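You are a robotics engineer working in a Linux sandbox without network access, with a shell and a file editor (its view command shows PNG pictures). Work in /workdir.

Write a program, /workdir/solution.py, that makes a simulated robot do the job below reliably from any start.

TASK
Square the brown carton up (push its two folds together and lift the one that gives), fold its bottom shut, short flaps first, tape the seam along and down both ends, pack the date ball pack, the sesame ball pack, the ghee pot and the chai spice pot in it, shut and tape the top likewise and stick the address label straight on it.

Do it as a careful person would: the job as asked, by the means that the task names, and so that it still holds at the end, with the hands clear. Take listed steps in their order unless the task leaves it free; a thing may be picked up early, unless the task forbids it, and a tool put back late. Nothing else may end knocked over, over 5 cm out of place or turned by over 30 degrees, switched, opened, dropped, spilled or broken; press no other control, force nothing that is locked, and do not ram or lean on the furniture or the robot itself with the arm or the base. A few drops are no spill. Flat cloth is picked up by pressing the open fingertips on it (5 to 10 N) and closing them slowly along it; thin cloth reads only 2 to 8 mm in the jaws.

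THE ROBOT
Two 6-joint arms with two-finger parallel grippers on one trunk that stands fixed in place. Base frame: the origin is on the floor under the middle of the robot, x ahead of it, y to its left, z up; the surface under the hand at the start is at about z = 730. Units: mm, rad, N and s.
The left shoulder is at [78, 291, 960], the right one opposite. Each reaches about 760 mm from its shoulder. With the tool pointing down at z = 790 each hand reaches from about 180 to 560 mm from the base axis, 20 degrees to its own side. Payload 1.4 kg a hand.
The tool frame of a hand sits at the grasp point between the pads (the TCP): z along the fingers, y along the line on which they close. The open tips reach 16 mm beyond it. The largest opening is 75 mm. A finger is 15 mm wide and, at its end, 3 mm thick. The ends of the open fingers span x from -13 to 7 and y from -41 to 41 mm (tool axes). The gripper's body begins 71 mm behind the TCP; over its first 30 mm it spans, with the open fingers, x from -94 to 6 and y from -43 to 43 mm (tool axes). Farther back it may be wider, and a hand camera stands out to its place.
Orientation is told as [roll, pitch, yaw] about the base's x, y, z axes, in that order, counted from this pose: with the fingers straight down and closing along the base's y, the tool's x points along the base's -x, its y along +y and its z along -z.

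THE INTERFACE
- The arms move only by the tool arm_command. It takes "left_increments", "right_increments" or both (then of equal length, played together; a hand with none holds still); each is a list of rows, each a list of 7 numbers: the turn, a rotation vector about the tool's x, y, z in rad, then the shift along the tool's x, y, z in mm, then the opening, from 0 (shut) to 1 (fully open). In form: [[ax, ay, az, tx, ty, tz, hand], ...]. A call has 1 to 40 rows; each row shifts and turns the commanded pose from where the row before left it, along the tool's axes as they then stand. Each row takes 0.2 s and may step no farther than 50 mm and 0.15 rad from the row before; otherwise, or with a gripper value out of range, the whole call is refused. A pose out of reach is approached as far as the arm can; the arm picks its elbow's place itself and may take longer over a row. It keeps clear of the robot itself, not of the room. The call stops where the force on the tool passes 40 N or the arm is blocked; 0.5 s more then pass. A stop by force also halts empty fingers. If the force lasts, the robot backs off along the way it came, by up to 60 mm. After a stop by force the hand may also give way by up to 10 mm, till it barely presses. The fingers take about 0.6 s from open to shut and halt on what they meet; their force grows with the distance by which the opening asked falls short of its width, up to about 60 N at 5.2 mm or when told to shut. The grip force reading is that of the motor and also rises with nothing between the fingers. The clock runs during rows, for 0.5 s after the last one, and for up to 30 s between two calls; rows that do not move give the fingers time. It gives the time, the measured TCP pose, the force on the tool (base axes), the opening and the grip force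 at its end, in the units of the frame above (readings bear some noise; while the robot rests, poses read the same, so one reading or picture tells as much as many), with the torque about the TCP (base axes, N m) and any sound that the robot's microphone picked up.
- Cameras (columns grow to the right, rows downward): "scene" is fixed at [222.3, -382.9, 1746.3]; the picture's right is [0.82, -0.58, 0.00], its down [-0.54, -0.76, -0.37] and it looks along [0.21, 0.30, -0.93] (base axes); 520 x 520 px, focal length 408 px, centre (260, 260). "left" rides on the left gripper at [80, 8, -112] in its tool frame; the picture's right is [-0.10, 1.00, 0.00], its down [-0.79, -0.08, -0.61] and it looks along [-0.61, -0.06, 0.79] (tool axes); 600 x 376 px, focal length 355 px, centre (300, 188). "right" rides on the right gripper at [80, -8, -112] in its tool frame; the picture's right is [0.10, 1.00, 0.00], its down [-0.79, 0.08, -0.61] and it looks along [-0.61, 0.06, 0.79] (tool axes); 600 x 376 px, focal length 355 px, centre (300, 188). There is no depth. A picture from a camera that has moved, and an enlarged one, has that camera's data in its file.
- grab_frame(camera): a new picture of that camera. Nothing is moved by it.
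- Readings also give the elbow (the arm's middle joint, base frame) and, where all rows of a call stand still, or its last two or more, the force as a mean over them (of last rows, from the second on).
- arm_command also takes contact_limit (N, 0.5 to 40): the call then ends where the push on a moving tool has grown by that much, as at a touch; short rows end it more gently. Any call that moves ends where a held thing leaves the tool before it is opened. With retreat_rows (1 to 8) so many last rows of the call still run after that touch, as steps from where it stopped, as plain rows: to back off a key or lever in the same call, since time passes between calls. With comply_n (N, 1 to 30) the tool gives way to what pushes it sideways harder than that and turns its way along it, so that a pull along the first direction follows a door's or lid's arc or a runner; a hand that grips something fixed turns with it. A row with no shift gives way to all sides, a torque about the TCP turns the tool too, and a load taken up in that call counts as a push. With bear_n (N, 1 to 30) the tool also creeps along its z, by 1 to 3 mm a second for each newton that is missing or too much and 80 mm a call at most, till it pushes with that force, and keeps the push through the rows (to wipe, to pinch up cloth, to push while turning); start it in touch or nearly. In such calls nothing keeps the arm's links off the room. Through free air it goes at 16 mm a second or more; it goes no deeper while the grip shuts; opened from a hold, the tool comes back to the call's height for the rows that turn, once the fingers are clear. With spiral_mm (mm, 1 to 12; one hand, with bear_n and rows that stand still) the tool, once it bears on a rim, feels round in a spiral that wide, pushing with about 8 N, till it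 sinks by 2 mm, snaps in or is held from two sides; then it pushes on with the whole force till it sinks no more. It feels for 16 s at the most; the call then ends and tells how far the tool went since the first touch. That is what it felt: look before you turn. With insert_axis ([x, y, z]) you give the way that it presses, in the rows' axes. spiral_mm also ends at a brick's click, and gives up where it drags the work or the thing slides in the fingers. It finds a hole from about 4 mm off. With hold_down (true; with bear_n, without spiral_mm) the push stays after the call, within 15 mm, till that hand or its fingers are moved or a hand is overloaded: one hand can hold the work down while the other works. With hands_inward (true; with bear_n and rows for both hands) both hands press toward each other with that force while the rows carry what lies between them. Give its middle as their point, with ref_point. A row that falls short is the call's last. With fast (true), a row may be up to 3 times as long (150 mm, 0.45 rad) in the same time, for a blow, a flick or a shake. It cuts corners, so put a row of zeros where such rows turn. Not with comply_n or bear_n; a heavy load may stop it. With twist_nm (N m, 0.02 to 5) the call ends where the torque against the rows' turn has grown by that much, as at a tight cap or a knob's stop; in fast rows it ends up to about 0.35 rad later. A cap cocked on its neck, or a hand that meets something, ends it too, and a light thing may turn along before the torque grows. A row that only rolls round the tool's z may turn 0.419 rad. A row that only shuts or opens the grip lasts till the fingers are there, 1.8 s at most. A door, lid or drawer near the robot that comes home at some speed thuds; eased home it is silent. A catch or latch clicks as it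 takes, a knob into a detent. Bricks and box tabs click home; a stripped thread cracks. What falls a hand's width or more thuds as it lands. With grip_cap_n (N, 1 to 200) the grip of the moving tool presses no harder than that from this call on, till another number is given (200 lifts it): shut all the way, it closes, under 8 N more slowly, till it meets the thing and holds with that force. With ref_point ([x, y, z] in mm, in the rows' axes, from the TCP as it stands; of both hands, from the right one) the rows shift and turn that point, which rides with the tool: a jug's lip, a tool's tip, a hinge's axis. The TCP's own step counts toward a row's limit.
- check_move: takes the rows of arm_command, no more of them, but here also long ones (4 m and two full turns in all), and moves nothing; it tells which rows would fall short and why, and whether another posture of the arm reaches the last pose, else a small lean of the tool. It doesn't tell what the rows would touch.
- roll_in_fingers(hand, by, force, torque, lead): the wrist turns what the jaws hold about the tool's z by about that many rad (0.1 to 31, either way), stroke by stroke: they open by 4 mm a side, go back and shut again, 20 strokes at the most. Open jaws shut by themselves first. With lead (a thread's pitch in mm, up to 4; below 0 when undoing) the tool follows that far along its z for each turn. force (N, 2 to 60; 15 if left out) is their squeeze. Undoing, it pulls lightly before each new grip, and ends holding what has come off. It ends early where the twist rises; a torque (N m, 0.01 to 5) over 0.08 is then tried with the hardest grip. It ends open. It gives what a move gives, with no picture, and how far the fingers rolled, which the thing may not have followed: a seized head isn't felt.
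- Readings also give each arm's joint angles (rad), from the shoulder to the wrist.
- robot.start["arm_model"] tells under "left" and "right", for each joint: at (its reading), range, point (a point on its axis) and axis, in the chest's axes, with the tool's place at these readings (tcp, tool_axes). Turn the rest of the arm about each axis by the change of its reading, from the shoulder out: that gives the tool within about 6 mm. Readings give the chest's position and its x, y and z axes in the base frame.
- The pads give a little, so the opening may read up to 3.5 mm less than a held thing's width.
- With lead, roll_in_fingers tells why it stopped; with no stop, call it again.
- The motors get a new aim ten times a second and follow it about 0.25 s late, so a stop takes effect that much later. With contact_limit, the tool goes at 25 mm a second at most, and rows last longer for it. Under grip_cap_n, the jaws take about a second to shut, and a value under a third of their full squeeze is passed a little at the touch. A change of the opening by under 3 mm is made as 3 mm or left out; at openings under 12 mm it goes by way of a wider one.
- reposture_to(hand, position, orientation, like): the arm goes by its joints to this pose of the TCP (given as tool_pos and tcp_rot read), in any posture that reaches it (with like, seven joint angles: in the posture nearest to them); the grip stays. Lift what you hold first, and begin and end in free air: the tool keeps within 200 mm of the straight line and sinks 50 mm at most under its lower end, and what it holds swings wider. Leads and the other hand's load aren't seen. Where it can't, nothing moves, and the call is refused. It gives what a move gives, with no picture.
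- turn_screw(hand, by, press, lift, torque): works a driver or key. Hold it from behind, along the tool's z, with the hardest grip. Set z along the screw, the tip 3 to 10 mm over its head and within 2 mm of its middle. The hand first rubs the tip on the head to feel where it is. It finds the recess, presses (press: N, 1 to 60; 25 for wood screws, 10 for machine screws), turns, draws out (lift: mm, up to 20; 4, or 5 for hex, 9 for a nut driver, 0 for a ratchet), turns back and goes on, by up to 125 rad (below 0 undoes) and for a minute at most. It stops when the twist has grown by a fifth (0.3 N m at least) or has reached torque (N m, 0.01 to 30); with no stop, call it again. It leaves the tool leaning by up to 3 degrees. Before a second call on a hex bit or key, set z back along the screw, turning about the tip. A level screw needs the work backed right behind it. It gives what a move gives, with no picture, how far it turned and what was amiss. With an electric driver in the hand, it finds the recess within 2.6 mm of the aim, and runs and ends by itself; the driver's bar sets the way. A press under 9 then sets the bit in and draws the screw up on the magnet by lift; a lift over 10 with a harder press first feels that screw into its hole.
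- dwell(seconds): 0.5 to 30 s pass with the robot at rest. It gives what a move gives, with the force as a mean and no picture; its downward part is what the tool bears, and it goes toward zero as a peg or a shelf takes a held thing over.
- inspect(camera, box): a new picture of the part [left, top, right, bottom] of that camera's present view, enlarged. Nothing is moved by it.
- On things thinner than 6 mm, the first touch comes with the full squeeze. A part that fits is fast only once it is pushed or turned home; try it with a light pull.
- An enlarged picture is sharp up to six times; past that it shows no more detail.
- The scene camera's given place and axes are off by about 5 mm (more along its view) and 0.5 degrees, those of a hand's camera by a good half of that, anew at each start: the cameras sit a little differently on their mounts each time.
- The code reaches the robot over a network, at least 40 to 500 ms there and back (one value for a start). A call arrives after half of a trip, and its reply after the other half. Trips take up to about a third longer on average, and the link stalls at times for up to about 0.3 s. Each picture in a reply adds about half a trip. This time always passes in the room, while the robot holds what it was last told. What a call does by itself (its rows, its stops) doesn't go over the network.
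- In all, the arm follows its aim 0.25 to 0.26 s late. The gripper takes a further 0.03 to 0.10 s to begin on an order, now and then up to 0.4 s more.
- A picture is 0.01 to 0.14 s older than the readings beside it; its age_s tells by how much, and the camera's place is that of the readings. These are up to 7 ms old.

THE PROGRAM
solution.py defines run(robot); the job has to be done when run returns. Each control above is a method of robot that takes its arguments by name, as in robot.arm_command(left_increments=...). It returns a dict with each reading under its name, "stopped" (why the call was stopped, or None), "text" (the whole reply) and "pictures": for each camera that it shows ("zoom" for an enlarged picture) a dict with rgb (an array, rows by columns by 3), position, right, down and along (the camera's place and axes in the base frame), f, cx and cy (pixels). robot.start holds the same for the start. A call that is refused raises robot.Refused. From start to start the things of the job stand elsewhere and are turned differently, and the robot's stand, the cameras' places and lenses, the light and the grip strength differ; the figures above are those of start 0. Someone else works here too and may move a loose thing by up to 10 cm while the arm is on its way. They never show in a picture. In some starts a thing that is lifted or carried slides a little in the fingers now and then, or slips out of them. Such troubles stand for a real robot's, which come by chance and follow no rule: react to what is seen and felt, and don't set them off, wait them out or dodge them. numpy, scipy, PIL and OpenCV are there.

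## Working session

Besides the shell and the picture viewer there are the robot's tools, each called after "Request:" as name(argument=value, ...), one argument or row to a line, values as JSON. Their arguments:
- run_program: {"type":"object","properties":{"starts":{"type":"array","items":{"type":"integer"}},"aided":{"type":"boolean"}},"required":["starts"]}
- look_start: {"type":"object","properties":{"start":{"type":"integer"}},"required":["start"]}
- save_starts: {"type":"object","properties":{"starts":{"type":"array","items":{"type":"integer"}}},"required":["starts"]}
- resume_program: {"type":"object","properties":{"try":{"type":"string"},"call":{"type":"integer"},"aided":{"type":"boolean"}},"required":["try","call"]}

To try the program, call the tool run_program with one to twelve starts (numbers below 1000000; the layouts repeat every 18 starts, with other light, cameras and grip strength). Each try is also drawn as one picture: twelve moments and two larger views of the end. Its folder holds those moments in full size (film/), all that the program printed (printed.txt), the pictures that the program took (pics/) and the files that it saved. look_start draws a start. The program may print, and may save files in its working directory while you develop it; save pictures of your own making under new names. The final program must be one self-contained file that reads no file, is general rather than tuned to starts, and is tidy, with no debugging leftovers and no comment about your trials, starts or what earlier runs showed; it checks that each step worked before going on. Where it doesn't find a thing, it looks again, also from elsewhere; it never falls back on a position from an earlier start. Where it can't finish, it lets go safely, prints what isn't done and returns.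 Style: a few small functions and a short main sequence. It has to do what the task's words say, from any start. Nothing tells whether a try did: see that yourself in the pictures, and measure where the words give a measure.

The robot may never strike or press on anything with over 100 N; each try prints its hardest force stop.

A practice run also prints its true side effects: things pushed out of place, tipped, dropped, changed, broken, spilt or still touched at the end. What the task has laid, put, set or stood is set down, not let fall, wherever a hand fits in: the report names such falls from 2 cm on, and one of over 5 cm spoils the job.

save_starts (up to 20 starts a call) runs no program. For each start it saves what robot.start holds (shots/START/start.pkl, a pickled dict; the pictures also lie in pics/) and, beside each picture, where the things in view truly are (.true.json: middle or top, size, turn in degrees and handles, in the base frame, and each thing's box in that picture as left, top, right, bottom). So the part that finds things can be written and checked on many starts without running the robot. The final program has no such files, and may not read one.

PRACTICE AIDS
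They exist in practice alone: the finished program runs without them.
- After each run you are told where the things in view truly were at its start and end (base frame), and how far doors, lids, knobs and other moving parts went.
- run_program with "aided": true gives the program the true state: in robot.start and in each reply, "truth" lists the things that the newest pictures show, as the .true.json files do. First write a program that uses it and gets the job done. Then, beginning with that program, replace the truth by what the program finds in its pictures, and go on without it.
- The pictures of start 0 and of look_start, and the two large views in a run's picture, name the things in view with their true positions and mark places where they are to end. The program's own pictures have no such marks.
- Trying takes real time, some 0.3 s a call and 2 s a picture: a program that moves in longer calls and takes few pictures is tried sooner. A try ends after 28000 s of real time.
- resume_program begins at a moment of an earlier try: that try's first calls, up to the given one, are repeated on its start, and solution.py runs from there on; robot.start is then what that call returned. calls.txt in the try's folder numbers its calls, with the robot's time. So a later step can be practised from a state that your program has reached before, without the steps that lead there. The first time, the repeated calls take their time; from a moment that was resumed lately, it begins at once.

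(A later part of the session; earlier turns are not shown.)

```bash
cd /workdir && cat src/a_core.py src/d_bot.py
```

```text
"""Square up, tape, pack, seal and label a carton with two arms. Units: mm, N, degrees unless noted."""
import functools
import itertools
import re

import cv2
import numpy as np
from scipy.optimize import least_squares
from scipy.sparse.csgraph import dijkstra
from scipy.spatial.distance import cdist
from scipy.spatial.transform import Rotation


class Failed(Exception):
    """A step did not work out."""


# ---------------------------------------------------------------- geometry

EX, EY, EZ = np.eye(3)
DOWN = np.diag([-1., 1., -1.])
norm = np.linalg.norm


def dot(a, b):
    return (a * b).sum(-1)


def unit(v):
    return v / norm(v, axis=-1, keepdims=True)


def rot(vector):
    return Rotation.from_rotvec(vector).as_matrix()


def rotvec(R):
    return Rotation.from_matrix(R).as_rotvec()


def Rx(angle):
    return rot(np.multiply.outer(np.radians(angle), EX))


def Ry(angle):
    return rot(np.multiply.outer(np.radians(angle), EY))


def Rz(angle):
    return rot(np.multiply.outer(np.radians(angle), EZ))


def arc(angle, a, b):
    """The direction that lies `angle` from a toward b."""
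    return np.cos(np.radians(angle)) * a + np.sin(np.radians(angle)) * b


def heading(v):
    return np.degrees(np.arctan2(v[1], v[0]))


def frame(x, z):
    return np.column_stack([x, np.cross(z, x), z])


def grid(*values):
    """Every combination, as one array for each list of values."""
    return np.array(list(itertools.product(*values)), float).T


def box(centre, size, R=np.eye(3)):
    return np.array(centre, float), np.array(size, float) / 2, R


def camera_axes(picture):
    return np.column_stack([picture['right'], picture['down'], picture['along']])


def gaps(balls, boxes, others=()):
    """Distance of each ball (x, y, z, radius) from the nearest box or other ball."""
    points = balls[..., :3].reshape(-1, 3).T.astype(np.float32)
    best = np.full(points.shape[1], 500, np.float32)
    for centre, half, R in boxes:
        out = abs(np.float32(R.T) @ points - np.float32(centre @ R)[:, None]) - np.float32(half)[:, None]
        best = np.minimum(best, np.sqrt((np.maximum(out, 0) ** 2).sum(0)) + np.minimum(out.max(0), 0))
    for some in np.array_split(np.float32(others).reshape(-1, 4), 8) if len(others) else ():
        squares = (points ** 2).sum(0) + (some[:, :3] ** 2).sum(1)[:, None] - 2 * some[:, :3] @ points
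        best = np.minimum(best, (np.sqrt(abs(squares)) - some[:, 3:]).min(0, initial=500))
    return best.reshape(balls.shape[:-1]) - balls[..., 3]


# ---------------------------------------------------------------- arm model (joint angles in rad)

Q_LOW = np.array([-2.583, -1.535, .42, -1.535, .2, -2.059])
Q_HIGH = np.array([3.019, 2.059, 2.85, 1.535, 2.94, 2.059])
STIFFNESS = np.array([80, 80, 80, 10, 10, 10.])          # N m / rad of the joint servos
FRICTION = np.array([.4, .6, .6, .08, .05, .04])         # N m
FLEX = np.radians([.04, .04, .02, .4, .7, .7])           # per N m, unseen by the encoders
BACKLASH = np.radians([0, 0, 0, .15, .15, 0])
TIP = np.array([-3, 0, 16.])


def shoulder(side):
    return np.array([60, 300 * side, 960.])


def chain(side, q):
    """Tool position and axes, and each joint's point and axis."""
    q0, q1, q2, q3, q4, q5 = np.degrees(np.moveaxis(q, -1, 0))[..., None]
    out = arc(-side * q0, EX, EY)
    across, up = np.cross(EZ, out), EZ + 0 * out
    fore, hand, swing = q1 + q2 - 90, q1 + q2 + q3 - 90, side * (q4 - 90)
    base = shoulder(side) + 0 * out
    elbow = base + 20 * out + 264 * arc(q1, up, out)
    wrist = elbow + 245 * arc(fore, out, -up) + 60 * arc(fore, up, out)
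    ahead, above = arc(hand, out, -up), arc(hand, up, out)
    knuckle = wrist + 74 * ahead
    z = arc(swing, ahead, across)
    y = arc(-side * q5, arc(swing, across, -ahead), above)
    x = np.cross(y, z)
    return (knuckle + 166.3 * z + 44 * x, np.stack([x, y, z], -1),
            np.stack([base, base + 20 * out, elbow, wrist, knuckle, knuckle], -2),
            np.stack([-side * up, across, across, across, side * above, -side * z], -2))


def solve(side, p, R):
    """Joint angles for tool poses."""
    x, z = R[..., 0], R[..., 2]
    knuckle = p - 166.3 * z - 44 * x - shoulder(side)
    out = unit(knuckle * [1, 1, 0])
    pitch = np.arctan2(-z[..., 2], dot(z, out))
    r, h = dot(knuckle, out) - 20 - 74 * np.cos(pitch), knuckle[..., 2] + 74 * np.sin(pitch)
    span = np.hypot(r, h)
    q1 = np.arctan2(r, h) - np.arccos(np.clip((264 ** 2 + span ** 2 - 245 ** 2 - 60 ** 2) / (528 * span), -1, 1))
    fore = np.arctan2(264 * np.cos(q1) - h, r - 264 * np.sin(q1)) + np.arctan2(60, 245)
    level = -arc(np.degrees(pitch)[..., None], EZ, out)
    return np.stack([-side * np.arctan2(out[..., 1], out[..., 0]), q1, fore - q1 + np.pi / 2, pitch - fore,
                     np.pi / 2 + side * np.arcsin(np.clip(dot(z, np.cross(EZ, out)), -1, 1)),
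                     -side * np.arctan2(dot(np.cross(level, x), z), dot(level, x))], -1)


def torques(links, force, at):
    """Joint torques of a force that acts at a point of the tool."""
    p, R, points, axes = links
    return dot(np.cross((p + R @ at)[..., None, :] - points, np.asarray(force)[..., None, :]), axes) / 1000


def own_weight(links):
    _, R, points, axes = links
    middles = [*np.moveaxis(points[..., 1:, :] + points[..., [2, 3, 4, 5, 5], :], -2, 0) / 2]
    middles[4] = middles[4] + 80 * R[..., 2]
    return sum(dot(np.cross(c[..., None, :] - points, -9.81e-3 * mass * EZ), axes) * (np.arange(6) <= k + 1)
               for k, (mass, c) in enumerate(zip((1.2, 1., .45, .4, .7), middles)))


def hand_balls(opening):
    """The gripper and its camera as balls in the tool frame."""
    finger = ((14, 2, -11), (6, 3, -19), (-4, 4, -28), (-16, 5, -39), (-30, 7, -52), (-46, 9, -72), (-60, 11, -94))
    return np.array([(x, s * (opening / 2 + r), z, r) for z, r, back in finger for s in (1, -1)
                     for x in np.linspace(5 - r, back + r, 2 - back // 36)]
                    + [(x, y, -85, 17) for x in (-80, -56, -32, -8) for y in (-29, 0, 29)]
                    + [(-44, 0, -120, 36), (-44, 0, -150, 36), (88, 0, -120, 22)]
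                    + [(x, 0, -125, 9) for x in (5, 25, 45, 62)], float)


def link_balls(side, q):
    _, _, points, axes = chain(side, q)
    shares = ((1, .25), (1, .6), (2, 0), (2, .25), (2, .5), (2, .75), (3, 0), (3, .5), (4, 0))
    motor = points[..., 4, :] + 30 * side * axes[..., 4, :]
    centres = np.stack([(1 - k) * points[..., i, :] + k * points[..., i + 1, :] for i, k in shares] + [motor], -2)
    return np.concatenate([centres, np.full(centres.shape[:-1] + (1,), 44.)], -1)


class Arm:
    """One arm. `goal` is the true pose wanted of its working `point`, which is to push with `force`."""

    def __init__(self, hand, reply):
        self.hand, self.side = hand, 1 if hand == 'left' else -1
        self.errors = np.zeros(17)                       # joint offsets, base shift and tilt, camera shift and turn
        self.point, self.grip = TIP, 1.
        self.mass, self.centre, self.held = 0, np.zeros(3), np.zeros((0, 4))
        self.read(reply)
        self.restart()
        (p, R), picture = self.reading, reply['pictures'][hand]
        self.mount = (picture['position'] - p) @ R, R.T @ camera_axes(picture)

    def read(self, reply):
        self.q = np.delete(reply[self.hand + '_joint angles'], 2)
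        self.reading = (np.array(reply[self.hand + '_tool_pos'], float),
                        Rotation.from_euler('xyz', reply[self.hand + '_tcp_rot']).as_matrix() @ DOWN)
        self.opening = reply[self.hand + '_opening']

    def restart(self):
        """Go on from where the arm stands, as the robot does after a stop."""
        self.command, self.force, self.trim = self.reading, np.zeros(3), np.zeros(6)
        self.goal = self.pose()

    def strain(self, links, force):
        return torques(links, -9.81 * self.mass * EZ, self.centre) - torques(links, force, self.point)

    def bend(self, q, force):
        links = chain(self.side, q)
        load = own_weight(links) + self.strain(links, force)
        return self.errors[:6] + FLEX * load + BACKLASH * np.tanh(load / .1)

    def tool(self, q=None):
        """The true tool pose at these joint readings."""
        q = self.q if q is None else q
        p, R = chain(self.side, q + self.bend(q, self.force))[:2]
        tilt, base = rot([*self.errors[9:11], 0]), shoulder(self.side)
        return (p - base) @ tilt.T + base + self.errors[6:9], tilt @ R

    def camera(self, tcp, R):
        return tcp + R @ (self.mount[0] + self.errors[11:14]), R @ rot(self.errors[14:]) @ self.mount[1]

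    def pose(self):
        p, R = self.tool()
        return p + R @ self.point, R

    def correct(self, bear=np.zeros(3)):
        """Trim the command by what the point misses of its goal, except the way it bears on something."""
        miss = self.goal[0] - self.pose()[0]
        rest = (miss @ bear) * bear
        self.trim = self.trim + .7 * (self.motors(self.goal[0] - rest, self.goal[1], self.force)[0] - self.q)
        return norm(miss - rest)

    def use(self, point):
        """Work with another point of the tool."""
        p, R = self.goal
        self.goal, self.point = (p + R @ (np.array(point) - self.point), R), np.array(point, float)

    def motors(self, p, R, force):
        """Joint readings at a true pose of the working point, and the command that holds it there."""
        tilt, base = rot([*self.errors[9:11], 0]), shoulder(self.side)
        q = solve(self.side, (p - R @ self.point - base - self.errors[6:9]) @ tilt + base, tilt.T @ R)
        seen = q - self.bend(q, force)
        return seen, seen - self.strain(chain(self.side, q), force) / STIFFNESS

    def aim(self, p, R, force):
        command = self.motors(p, R, force)[1] + self.trim
        return chain(self.side, np.clip(command, Q_LOW + .004, Q_HIGH - .004))[:2]

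    def effort(self, *ways):
        """The servos' torques beyond the load, and those of a newton along each of these ways; in units of joint friction."""
        links = chain(self.side, self.q)
        torque = STIFFNESS * (solve(self.side, *self.command) - self.q) + self.strain(links, np.zeros(3))
        return np.column_stack([torque, *(torques(links, way, self.point) for way in ways)]) / FRICTION[:, None]

    def felt(self):
        """The force that the working point exerts."""
        effort = self.effort(EX, EY, EZ)
        return np.linalg.lstsq(effort[:, 1:], effort[:, 0], rcond=None)[0]

    def margin(self, p, R, force=np.zeros(3)):
        """How far (rad) poses are from the arm's limits."""
        both = np.stack(self.motors(p, R, force))
        knuckle = p - R @ (self.point + [44, 0, 166.3]) - shoulder(self.side)
        return np.minimum(np.minimum(both - Q_LOW, Q_HIGH - both).min((0, -1)), norm(knuckle[..., :2], axis=-1) / 200 - .6)

    def shape(self, grip=None):
        return np.vstack([hand_balls(75 * (self.grip if grip is None else grip)), self.held])

    def balls(self, p, R, grip=None):
        """The arm with its load, at poses of the working point."""
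        shape, tcp = self.shape(grip), p - R @ self.point
        hand = tcp[..., None, :] + shape[:, :3] @ np.swapaxes(R, -1, -2)
        hand = np.concatenate([hand, np.broadcast_to(shape[:, 3:], hand.shape[:-1] + (1,))], -1)
        return np.concatenate([hand, link_balls(self.side, solve(self.side, tcp, R))], -2)

    def room(self, p, R, force, grip=None):
        """The arm where it is, and where its command lies as it pushes; the robot guards the latter."""
        tcp, turn = chain(self.side, solve(self.side, p - R @ self.point, R) - np.subtract(*self.motors(p, R, force)))[:2]
        return np.concatenate([self.balls(p, R, grip), self.balls(tcp + turn @ self.point, turn, grip)], -2)

    def slack(self, R, p, boxes, force=np.zeros(3), others=(), grip=None, **_):
        """Clearance beyond a safety distance that shrinks to a touch at the working point."""
        reach = norm(self.shape(grip)[:, :3] - self.point, axis=1)
        wanted = np.append(np.clip(.2 * reach - 9, -9, 10), [15] * 10)
        slack = (gaps(self.balls(p, R, grip), boxes) - wanted).min(-1)
        return np.minimum(slack, gaps(self.room(p, R, force, grip), (), others).min(-1) - 22) if len(others) else slack


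# ---------------------------------------------------------------- planning

TURNS = np.array([Rz(way) @ Ry(-tilt) @ Rz(yaw - way) @ DOWN for tilt in range(0, 78, 7) for yaw in range(-180, 180, 15)
                  for way in np.linspace(0, 360, int(tilt * .55) + 1, endpoint=False)])


def risk(margin, slack):
    return 1000 * np.maximum(.02 - margin, 0) + 80 * np.maximum(.12 - margin, 0) + 3 * np.maximum(.3 - margin, 0) \
        + np.maximum(-slack, 0) + np.maximum(10 - slack, 0) / 10


def apart(A, B):
    """Angles (rad) between all rotations of two sets."""
    return np.arccos(np.clip((np.float32(A.reshape(-1, 9) @ B.reshape(-1, 9).T) - 1) / 2, -1, 1))


def orient(arm, ways, turns=TURNS, steady=3.):
    """Give each waypoint (p, force, grip, boxes, others) the tool axes that keep clear and within reach.

    A waypoint may bring its own `turns`, with a `p` and a `cost` for each. Returns the cost of the choice."""
    total, layers = None, []
    for way in ways:
        Rs, force = way.get('turns', turns), way.get('force', np.zeros(3))
        ps = np.broadcast_to(way['p'], (len(Rs), 3))
        margin, cost = arm.margin(ps, Rs, force), np.broadcast_to(way.get('cost', 0), len(Rs))
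        fit = np.argsort(-margin)[:max(20, (margin > .03).sum())]
        ps, Rs = ps[fit], Rs[fit]
        cost = cost[fit] + risk(margin[fit], arm.slack(**dict(way, p=ps, R=Rs)))
        cost = cost + norm(np.subtract(*arm.motors(ps, Rs, force)), axis=-1) * 3
        best = np.argsort(cost)[:900]
        ps, Rs, cost, links = ps[best], Rs[best], cost[best], None
        if layers:
            turn = apart(Rs, layers[-1][1])
            swerve = cdist(ps - way['p'].reshape(-1, 3).mean(0), layers[-1][0] - middle) / 100
            steps = total + steady * (turn + 4 * turn ** 2 + swerve + 4 * swerve ** 2)
            links, cost = steps.argmin(1), cost + steps.min(1)
        total, middle = cost, way['p'].reshape(-1, 3).mean(0)
        layers.append((ps, Rs, links))
    i = total.argmin()
    for way, (ps, Rs, links) in zip(ways[::-1], layers[::-1]):
        way['p'], way['R'], i = ps[i], Rs[i], None if links is None else links[i]
    return total.min()


def route(arm, p, R, boxes, others):
    """Waypoints to a pose, straight in joint space between detours that keep clear of everything."""
    poses = [arm.goal, (p, R)]
    for at, turn in poses[:2]:
        back, home = -turn[:, 2], unit((shoulder(arm.side) - at) * [1, 1, 0])
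        poses += [(at + d * v, turn) for d in (40, 90, 160) for v in (EZ, back, EZ + home, back + EZ)]
    poses += [(shoulder(arm.side) + Rz(way) @ [r, 0, z], Rz(way) @ Ry(-tilt) @ Rz(roll) @ DOWN)
              for way in range(-60, 61, 20) for r, z, tilt in ((330, 0, 20), (420, 130, 55)) for roll in (-70, 0, 70)]
    at, turn = map(np.array, zip(*poses))
    nodes = solve(arm.side, at - turn @ arm.point, turn)[(arm.margin(at, turn) > .03) | (np.arange(len(at)) < 2)]
    length = norm((nodes[:, None] - nodes) * [500, 400, 300, 250, 200, 130], axis=-1)
    cost, legs = length + 40, {}
    for _ in range(250):
        before, path = dijkstra(cost, indices=0, return_predecessors=True)[1], [1]
        while path[0]:
            path.insert(0, before[path[0]])
        unknown = [leg for leg in zip(path, path[1:]) if leg not in legs]
        for i, j in unknown:
            tcp, turn = chain(arm.side, np.linspace(nodes[i], nodes[j], int(length[i, j] / 14) + 2)[1:])[:2]
            at = tcp + turn @ arm.point
            balls = arm.balls(at, turn)
            gap = np.minimum(gaps(balls, boxes).min(-1), gaps(balls, (), others).min(-1))
            cost[i, j] += (np.maximum(28 - gap, 0) ** 2 / 6 + 300 * np.maximum(5 - gap, 0)
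                           + 3000 * np.maximum(-arm.margin(at, turn), 0)).sum()
            legs[i, j] = [dict(p=a, R=b) for a, b in zip(at[::-3], turn[::-3])][::-1]
        if not unknown:
            break
    return [way for leg in zip(path, path[1:]) for way in legs[leg]]


# ---------------------------------------------------------------- motion

class Bot:
    """Both arms, the cameras, and what is known of the room."""

    def __init__(self, robot):
        self.robot, self.scene, self.scene_error = robot, robot.start['pictures']['scene'], np.zeros(6)
        self.arms = self.left, self.right = Arm('left', robot.start), Arm('right', robot.start)
        self.room = {'table': box((500, 0, TABLE - 100), (900, 2000, 200)), 'stand': box((0, 0, 790), (320, 920, 200)),
                     'wall': box((500, 640, 1000), (1500, 200, 1000))}
        self.gains = {camera: white_balance(picture) for camera, picture in robot.start['pictures'].items()}
        self.things, self.heard = {}, []

    @property
    def carton(self):
        return self.things['carton']

    def boxes(self, *but):
        return [b for name, b in self.room.items() if name not in but] \
            + [b for name, thing in self.things.items() if name not in but for b in thing.boxes()]

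    def other(self, arm):
        other = self.right if arm is self.left else self.left
        return other.room(*other.goal, other.force)

    def move(self, plans, step=25, **options):
        """Play waypoints (p, R, force, grip; what is left out stays) on one or both arms. False if stopped."""
        rows = {arm: [] for arm in plans}
        if not plans:
            return True
        for ways in zip(*plans.values()):
            ends = [(way.get('p', arm.goal[0]), way.get('R', arm.goal[1]), way.get('force', arm.force) * np.ones(3))
                    for arm, way in zip(plans, ways)]
            count = max(row_count(arm, end, step) for arm, end in zip(plans, ends))
            for arm, way, end in zip(plans, ways, ends):
                arm.grip = way.get('grip', arm.grip)
                rows[arm] += make_rows(arm, end, count)
        for i in range(0, len(rows[arm]), 40):
            reply = self.robot.arm_command(**{arm.hand + '_increments': rows[arm][i:i + 40] for arm in plans}, **options)
            self.heard += re.findall(r'\b(rip|snap|thud)\b', reply['text'])
            for arm in self.arms:
                arm.read(reply)
            if reply['stopped'] or 'out of reach' in reply['text']:
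                for arm in plans:
                    arm.restart()
                return False
        return True

    def go(self, arm, step=25, **way):
        return self.move({arm: [way]}, step)

    def jaws(self, arm, opening, force=200):
        """Open or shut, and wait till the fingers stand still."""
        for _ in range(6):
            before = arm.opening
            self.move({arm: [dict(grip=opening / 75), {}]}, grip_cap_n=force)
            if abs(arm.opening - before) < .6:
                break

    def settle(self, *arms, times=2):
        """Work off what the soft joints lag behind their goal."""
        for _ in range(times):
            for arm in arms:
                arm.correct()
            self.move({arm: [{}] for arm in arms})

    def follow(self, plans, within=3.5, step=8):
        """Go through waypoints one at a time, making up for the load."""
        for ways in zip(*plans.values()):
            for _ in range(4):
                moved = self.move({arm: [way] for arm, way in zip(plans, ways)}, step)
                lag = max([arm.correct(way.get('bear', np.zeros(3))) for arm, way in zip(plans, ways)]) if moved else np.inf
                if lag < within:
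                    break
            if lag > 20:
                raise Failed('a hand is held up')

    def relax(self, *arms):
        for arm in arms:
            arm.trim = np.zeros(6)
        self.move({arm: [dict(force=0)] for arm in arms}, 12)

    def travel(self, arm, p, R, grip=None):
        """Go through free air, around everything known."""
        arm.trim, arm.force = np.zeros(6), np.zeros(3)
        arm.grip = arm.grip if grip is None else grip
        for berth in (25, 60, 100):
            if self.move({arm: route(arm, p, R, self.boxes(), self.other(arm) + [0, 0, 0, berth])}, 40):
                return
        raise Failed(f'the {arm.hand} arm is held up')

    def start(self, plans):
        """Bring each arm to the first of its waypoints."""
        for arm, (way, *_) in plans.items():
            self.travel(arm, way['p'], way['R'], way.get('grip'))
        self.settle(*plans)

    def park(self, *arms):
        """Swing outward, clear of the table and of the scene camera's view."""
        for arm in arms or self.arms:
            arm.use(TIP)
            turn = Rz(25 if arm.side > 0 else -112)
            p = shoulder(arm.side) + turn @ [245, 0, 10]
            if norm(p - arm.goal[0]) > 10:
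                self.travel(arm, p, turn @ DOWN)

    def scene_camera(self, picture):
        return picture['position'] + self.scene_error[:3], rot(self.scene_error[3:]) @ camera_axes(picture)

    def balls(self):
        return np.vstack([arm.balls(*arm.pose(), arm.opening / 75) for arm in self.arms])

    def hand_view(self, arm):
        picture = self.robot.grab_frame(camera=arm.hand)['pictures'][arm.hand]
        return View(picture, *arm.camera(*arm.tool()), self.gains[arm.hand], self.balls())

    def scene_view(self, points, around=0, covered=()):
        """The part of the scene camera's view that holds these points and so many mm around them."""
        whole = View(self.scene, *self.scene_camera(self.scene))
        pixels, size = whole.project(points), len(whole.free)
        side = np.clip(np.ptp(pixels, axis=0).max() + 2 * around * whole.scale(points.mean(0)), size / 6, size)
        corner = np.clip((pixels.min(0) + pixels.max(0) - side) / 2, 0, size - side)
        picture = self.robot.inspect(camera='scene', box=np.int32([*corner, *(corner + side)]).tolist())['pictures']['zoom']
        return View(picture, *self.scene_camera(picture), self.gains['scene'], self.balls(), covered)


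def row_count(arm, end, step):
    p, R = arm.aim(*end)
    return int(max(norm(p - arm.command[0]) / step, norm(end[0] - arm.goal[0]) / step,
                   norm(rotvec(arm.command[1].T @ R)) / .12)) + 1


def make_rows(arm, end, count):
    """Increments that take the arm evenly from its goal and force to new ones."""
    (p0, R0), f0, (p1, R1, f1) = arm.goal, arm.force, end
    aim = arm.aim(p0, R0, f0)
    shift, turn, rows = arm.command[0] - aim[0], rotvec(arm.command[1] @ aim[1].T), []
    for k in np.arange(1, count + 1) / count:
        p, R = arm.aim(p0 + k * (p1 - p0), R0 @ rot(k * rotvec(R0.T @ R1)), f0 + k * (f1 - f0))
        p, R = p + (1 - k) * shift, rot((1 - k) * turn) @ R
        last, axes = arm.command
        parts = int(max(norm(p - last) / 48, norm(rotvec(axes.T @ R)) / .145)) + 1
        part = rotvec(axes.T @ R) / parts
        rows += [[*part, *(axes @ rot(i * part)).T @ (p - last) / parts, arm.grip] for i in range(parts)]
        arm.command = p, R
    arm.goal, arm.force = (p1, R1), f1
    return np.array(rows).tolist()
```

```bash
cd /workdir && cat src/b_see.py src/c_things.py
```

```text
# ---------------------------------------------------------------- fitting shapes to pictures

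TINTS = dict(wood=(114, 83, 57), white=(107, 101, 98), cream=(108, 100, 82), purple=(91, 50, 59), orange=(122, 62, 17),
             green=(53, 96, 51), red=(128, 40, 32), slate=(62, 66, 72))


def shares(rgb):
    rgb = np.float32(rgb) + 1
    return rgb / rgb.sum(-1, keepdims=True)


def blur(image, sigma):
    return cv2.GaussianBlur(image, (0, 0), sigma)


def white_balance(picture):
    """The gains that give the table top its own colour."""
    view = View(picture, picture['position'], camera_axes(picture))
    colours = shares(view.sample(picture['rgb'], grid(range(300, 700, 8), range(-500, 500, 8), [TABLE]).T[None])[0])
    colours = colours[colours[:, 0] - colours[:, 2] > .13]
    return shares(TINTS['wood']) / np.median(colours, 0) if len(colours) > 50 else 1


class View:
    """A picture with its camera's true place. What the arms' balls and these boxes cover is left out."""

    def __init__(self, picture, position, axes, gain=1, balls=np.zeros((0, 4)), boxes=()):
        self.picture, self.position, self.axes, self.f, self.gain = picture, position, axes, picture['f'], gain
        self.middle = np.array([picture['cx'], picture['cy']]) - .5
        self.free, self.blurred = np.ones(picture['rgb'].shape[:2], np.uint8), {}
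        for corners, _ in solid_faces(boxes):
            cv2.fillConvexPoly(self.free, np.int32(self.project(corners)), 0)
        for (u, v), depth, r in zip(self.project(balls[:, :3]), (balls[:, :3] - position) @ axes[:, 2], balls[:, 3]):
            if depth > 1.4 * r:
                cv2.circle(self.free, (int(u), int(v)), int(self.f * (r + 2) / depth), 0, -1)

    def project(self, points):
        local = (points - self.position) @ self.axes
        return self.middle + self.f * local[..., :2] / np.maximum(local[..., 2:], 1)

    def scale(self, point):
        """Pixels to the mm."""
        return self.f / max((point - self.position) @ self.axes[:, 2], 80)

    def sample(self, image, points):
        pixels = np.float32(self.project(points))
        return cv2.remap(image, pixels[..., 0], pixels[..., 1], cv2.INTER_CUBIC)

    def evidence(self):
        """Maps of edges in eight directions, then of each tint."""
        rgb = np.float32(self.picture['rgb'])
        y, x = np.mgrid[-7:8, -7:8]
        slopes = []
        for angle in np.arange(8) * 22.5:
            along, across = arc(angle, x, y), arc(angle, y, -x)
            kernel = across * np.exp(-across ** 2 / 2 - along ** 2 / 14)
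            slopes.append(norm(cv2.filter2D(np.log(rgb + 8), -1, kernel / (kernel * across).sum()), axis=-1))
        busy = .012 + 2 * blur(np.max(slopes, 0), 3)
        edges = [np.clip((slopes[k] - slopes[k - 4]) / busy, 0, .7) - .08 for k in range(8)]
        colour, tints = shares(blur(rgb, .8) * self.gain) - 1 / 3, []
        for tint in shares(list(TINTS.values())) - 1 / 3:
            depth = np.clip(colour @ tint / (tint @ tint), 1, 1.35)         # colours deepen in shadow
            tints.append(np.exp(-((colour - depth[..., None] * tint) ** 2).sum(-1) / .004) - .1)
        return [layer * self.free for layer in edges + tints]

    def evidence_at(self, points, ways, layers, sigma):
        """The evidence for edges that run these ways through the points, or for a tint (layers from 8 on)."""
        if sigma not in self.blurred:
            self.blurred[sigma] = np.pad([blur(layer, sigma) for layer in self.evidence], ((0, 0), (1, 1), (1, 1)))
        maps, pixels = self.blurred[sigma], self.project(points)
        du, dv = np.moveaxis(self.project(points + ways) - pixels, -1, 0)
        layers = np.where(layers < 8, np.rint(np.arctan2(dv, du) * 8 / np.pi).astype(int) % 8, layers)
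        u, v = np.moveaxis(np.clip(np.rint(pixels) + 1, 0, np.array(maps.shape[:0:-1]) - 1).astype(int), -1, 0)
        return maps[layers, v, u]


def rectangle(centre, a, b):
    return np.array([centre + i * np.array(a) + j * np.array(b) for i, j in ((1, 1), (1, -1), (-1, -1), (-1, 1))], float)


def disc(centre, radius):
    return centre + radius * Rz(np.arange(0, 360, 20.))[:, :, 0]


def solid_faces(boxes, tint=None):
    sides = [(centre, (R * half).T) for centre, half, R in boxes]
    return [(rectangle(centre + s * side[k], side[k - 1], side[k - 2]), tint) for centre, side in sides for k in range(3) for s in (1, -1)]


def samples(faces, spacing):
    """Points on the faces' edges with their directions, and points on tinted faces; with the map to look each up in."""
    found = []
    for corners, tint in faces:
        middle = corners.mean(0)
        for a, b in zip(corners, np.roll(corners, 1, 0)):
            count = int(norm(b - a) / spacing) + 1
            for i in range(count):
                p = a + (i + .5) / count * (b - a)
                found.append([*p, *unit(b - a), 0])
                if tint:
                    found.append([*(middle + (.85, .6, .75, .35)[len(found) // 2 % 4] * (p - middle)), *EX, 8 + list(TINTS).index(tint)])
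    found = np.array(found)
    return found[:, :3], found[:, 3:6], found[:, 6].astype(int)


def visible(points, eye, boxes):
    free = np.ones(len(points), bool)
    for centre, half, R in boxes:
        start, ray = (points - centre) @ R, unit(eye - points) @ R + 1e-9
        ends = (np.array([[-1], [1]])[..., None] * np.maximum(half - 1.5, .2) - start) / ray
        free &= np.maximum(ends.min(0).max(1), 4) > ends.max(0).min(1)
    return free


def placed(boxes, pose):
    turn = Rz(pose[3])
    return [(pose[:3] + turn @ centre, half, turn @ R) for centre, half, R in boxes]


class Judge:
    """Scores poses (x, y, z, yaw) of a shape, by those of its samples that the views show at a pose nearby."""

    def __init__(self, views, faces, solids, pose, step):
        size = np.ptp(np.vstack([corners for corners, _ in faces]), axis=0).max()
        points, ways, layers = samples(faces, min(size / 5, 3 + 2.5 * step))
        at, self.parts = points @ Rz(pose[3]).T + pose[:3], []
        for view in views:
            seen = visible(at, view.position, placed(solids, pose))
            sigma = 2 ** np.rint(np.log2(max(.45 * step * view.scale(pose[:3]), .5)))
            self.parts.append((view, points[seen], ways[seen], layers[seen], sigma))

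    def evidence(self, poses):
        turns = Rz(poses[:, 3]).transpose(0, 2, 1)
        return np.hstack([view.evidence_at(points @ turns + poses[:, None, :3], ways @ turns, layers, sigma)
                          for view, points, ways, layers, sigma in self.parts])

    def scores(self, poses):
        return np.concatenate([self.evidence(some).sum(1) for some in np.array_split(poses, len(poses) // 1500 + 1)])

    def sureness(self, pose):
        """Over 1 where both the edges and the tints are found well enough."""
        found, layers = self.evidence(pose[None])[0], np.concatenate([part[3] for part in self.parts])
        shown = np.concatenate([view.sample(view.free, points[None] @ Rz(pose[3]).T + pose[:3])[0] for view, points, *_ in self.parts])
        return min(found[kind].sum() / max(shown[kind].sum(), .45 * kind.sum() / len(self.parts)) / enough
                   for kind, enough in ((layers < 8, .12), (layers >= 8, .2)) if kind.any())


def fit(views, thing, reach, turn):
    """A thing's best pose within reach (x and y) and turn of where it is thought to be; its score, and how sure it is."""
    radius = max(norm(corners[:, :2], axis=1).max() for corners, _ in thing.faces)
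    stride = np.array([1, 1, 0, min(57 / radius, turn)])
    step = first = 4 if np.max(reach) < 30 else 8 if np.max(reach) < 200 else 12
    spans = np.ceil([*np.broadcast_to(reach, 2), 0, turn] / np.maximum(stride * step, 1e-9))
    best, moves = thing.pose[None], grid(*(np.arange(-n, n + 1) for n in spans)).T
    while step > .4:
        judge = Judge(views, thing.faces, thing.solids, best[0], step)
        for _ in range(1 if step == first else 3):
            poses = np.unique((best[:, None] + moves * stride * step).reshape(-1, 4).round(2), axis=0)
            best = poses[np.argsort(-judge.scores(poses))[:int(8 * min(step, 5) ** 2)]]
        moves, step = grid((-1, 0, 1), (-1, 0, 1), (0,), (-1, 0, 1)).T, step / 2
    return best[0], judge.scores(best[:1])[0], judge.sureness(best[0])


# ---------------------------------------------------------------- the things

TABLE = 730
WALLS = (112, 76.5)          # from the carton's middle to its end walls and to its long walls
HINGES = (48, 52)            # and to the creases of its short and its long flaps
FLAP = 74
SHORT, LONG = 0, 1
FLAT = 2                     # the angle between the flat carton's walls
HALF_HEIGHT = 54             # of the shut carton


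class Thing:
    """A loose thing: the boxes that it fills and the faces that it is known by, in its own frame."""

    def __init__(self, name, z, solids, faces, turn=30, mass=0, heavy=(0, 0, 0)):
        self.name, self.solids, self.faces, self.turn = name, solids, faces, turn
        self.pose, self.mass, self.heavy = np.array([500, -130, z, 0.]), mass, np.array(heavy, float)

    @property
    def centre(self):
        return self.pose[:3]

    @property
    def axes(self):
        return Rz(self.pose[3])

    @property
    def size(self):
        return 2 * self.solids[0][1]

    def boxes(self):
        return placed(self.solids, self.pose)

    def corners(self):
        return np.vstack([corners for corners, _ in self.faces]) @ Rz(self.pose[3]).T + self.centre

    def balls(self):
        found = []
        for centre, half, _ in self.solids:
            r = min(*half, 18)
            found += [(*(centre + p), r + 2) for p in grid(*(np.linspace(r - h, h - r, int((h - r) / 15 + 1.9)) for h in half)).T]
        return np.array(found)


class Carton(Thing):
    """The squared carton. Its axes run along it, across it and toward the end that is being shut."""

    def __init__(self, pose, stance):
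        self.name, self.turn, self.pose, self.stance = 'carton', 30, np.array(pose, float), stance
        self.angles = {(end, kind, side): 0. for end in (1, -1) for kind in (SHORT, LONG) for side in (1, -1)}

    @property
    def axes(self):
        return Rz(self.pose[3]) @ self.stance

    @property
    def solids(self):
        return self.plates()

    @property
    def faces(self):
        return [plate_face(plate) for plate in self.solids]

    def at(self, *local):
        return self.centre + self.axes @ np.array(local, float)

    def flap(self, kind, side, angle, end=1, axes=None):
        """From the middle to a flap's crease, the way the flap points, and its outward normal."""
        axes = self.axes if axes is None else axes
        out, up = side * axes[:, kind], end * axes[:, 2]
        return WALLS[kind] * out + HINGES[kind] * up, arc(angle, up, -out), arc(angle, out, up)

    def plate(self, end, kind, side, angle):
        crease, along, normal = self.flap(kind, side, angle, end, self.stance)
        return box(crease + FLAP / 2 * along, (FLAP, (146, 218)[kind], 4), frame(along, normal))

    def plates(self, angles=()):
        walls = [box(side * WALLS[kind] * self.stance[:, kind], (2 * HINGES[kind], 2 * WALLS[1 - kind], 4),
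                     frame(self.stance[:, 2], self.stance[:, kind])) for kind in (SHORT, LONG) for side in (1, -1)]
        return walls + [self.plate(*flap, angle) for flap, angle in {**self.angles, **dict(angles)}.items()]

    def boxes(self, angles=()):
        return placed(self.plates(angles), self.pose)


def plate_face(plate):
    centre, half, R = plate
    return rectangle(centre, half[0] * R[:, 0], half[1] * R[:, 1]), None


class Tube(Thing):
    """The carton as it lies, opened by an angle. Its x runs toward the top flaps, its y toward the fold that stays on the table."""

    def __init__(self, angle):
        folds = np.cumsum([(0, 186, -8), -222 * EY, 152 * arc(angle, -EY, EZ) + 3 * EZ, 222 * EY], 0)
        solids = [box((a + b) / 2, (249, norm(b - a) - 3, 4), frame(EX, np.cross(EX, unit(b - a)))) for a, b in zip(folds, np.roll(folds, 1, 0))]
        faces = [plate_face((centre, half * [k, 1, 1], R)) for centre, half, R in solids for k in (1, .4)]
        super().__init__('carton', TABLE + 10, solids, faces, 40)
        self.angle = angle


def flat_carton():
    carton = Tube(FLAT)
    slots = [rectangle((87.5 * side, 35, 0), 37 * EX, 3 * EY) for side in (1, -1)]
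    carton.faces = [(face, None) for face in (rectangle(0 * EZ, 125 * EX, 182.5 * EY), rectangle(0 * EZ, 50 * EX, 186 * EY), *slots, *slots)]
    carton.solids = [box((0, 0, -5), (249, 372, 10))]
    return carton


def ball_pack(name, tint):
    solids = [box((0, 0, 0), (135, 42, 38))]
    return Thing(name, TABLE + 31, solids, solid_faces(solids, tint) + [(rectangle(19 * EZ, 64.5 * EX, 18.5 * EY), None)], 90, .09)


def pot(name, tint, height, mass):
    return Thing(name, TABLE + 12 + height / 2, [box((0, 0, 0), (50, 50, height))], [(disc(height / 2 * EZ, 24), tint)], 0, mass)


def tape_gun():
    """Its x runs from the handle to the roller, its y toward the roll."""
    solids = [box((-90, -16.5, 2), (126, 21, 33)), box((35, 8, 0), (106, 106, 50)), box((112, -32, 0), (60, 40, 50))]
    discs = [(disc((35.5, 8.5, 24), 55), None), (disc((35.5, 8.5, 24), 38), 'red'), (disc((141.5, -51, 25), 12), None)]
    return Thing('tape gun', TABLE + 29, solids, solid_faces(solids[:1], 'red') + discs, 50, .5, (20, 0, 0))


def address_label():
    """It lies on its feeder, and its end toward -x overhangs."""
    feeder, label = box((30.5, 0, -39), (109, 118, 72)), box((0, 0, -1), (114, 76, 2))
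    return Thing('label', TABLE + 75, [feeder, label], solid_faces([feeder], 'slate') + [(rectangle(0 * EZ, 57 * EX, 38 * EY), 'white')], 45)


def leaflet():
    up, back = Ry(30)[:, 2], Ry(30)[:, 0]
    return Thing('leaflet', TABLE, [box(152 * up + 10 * back, (20, 420, 304), Ry(30))], [(rectangle(152 * up, 210 * EY, 152 * up), 'white')], 15)


def order_board():
    solids = [box((0, 0, 0), (170, 270, 12))]
    return Thing('board', TABLE + 6, solids, solid_faces(solids), 90)
```

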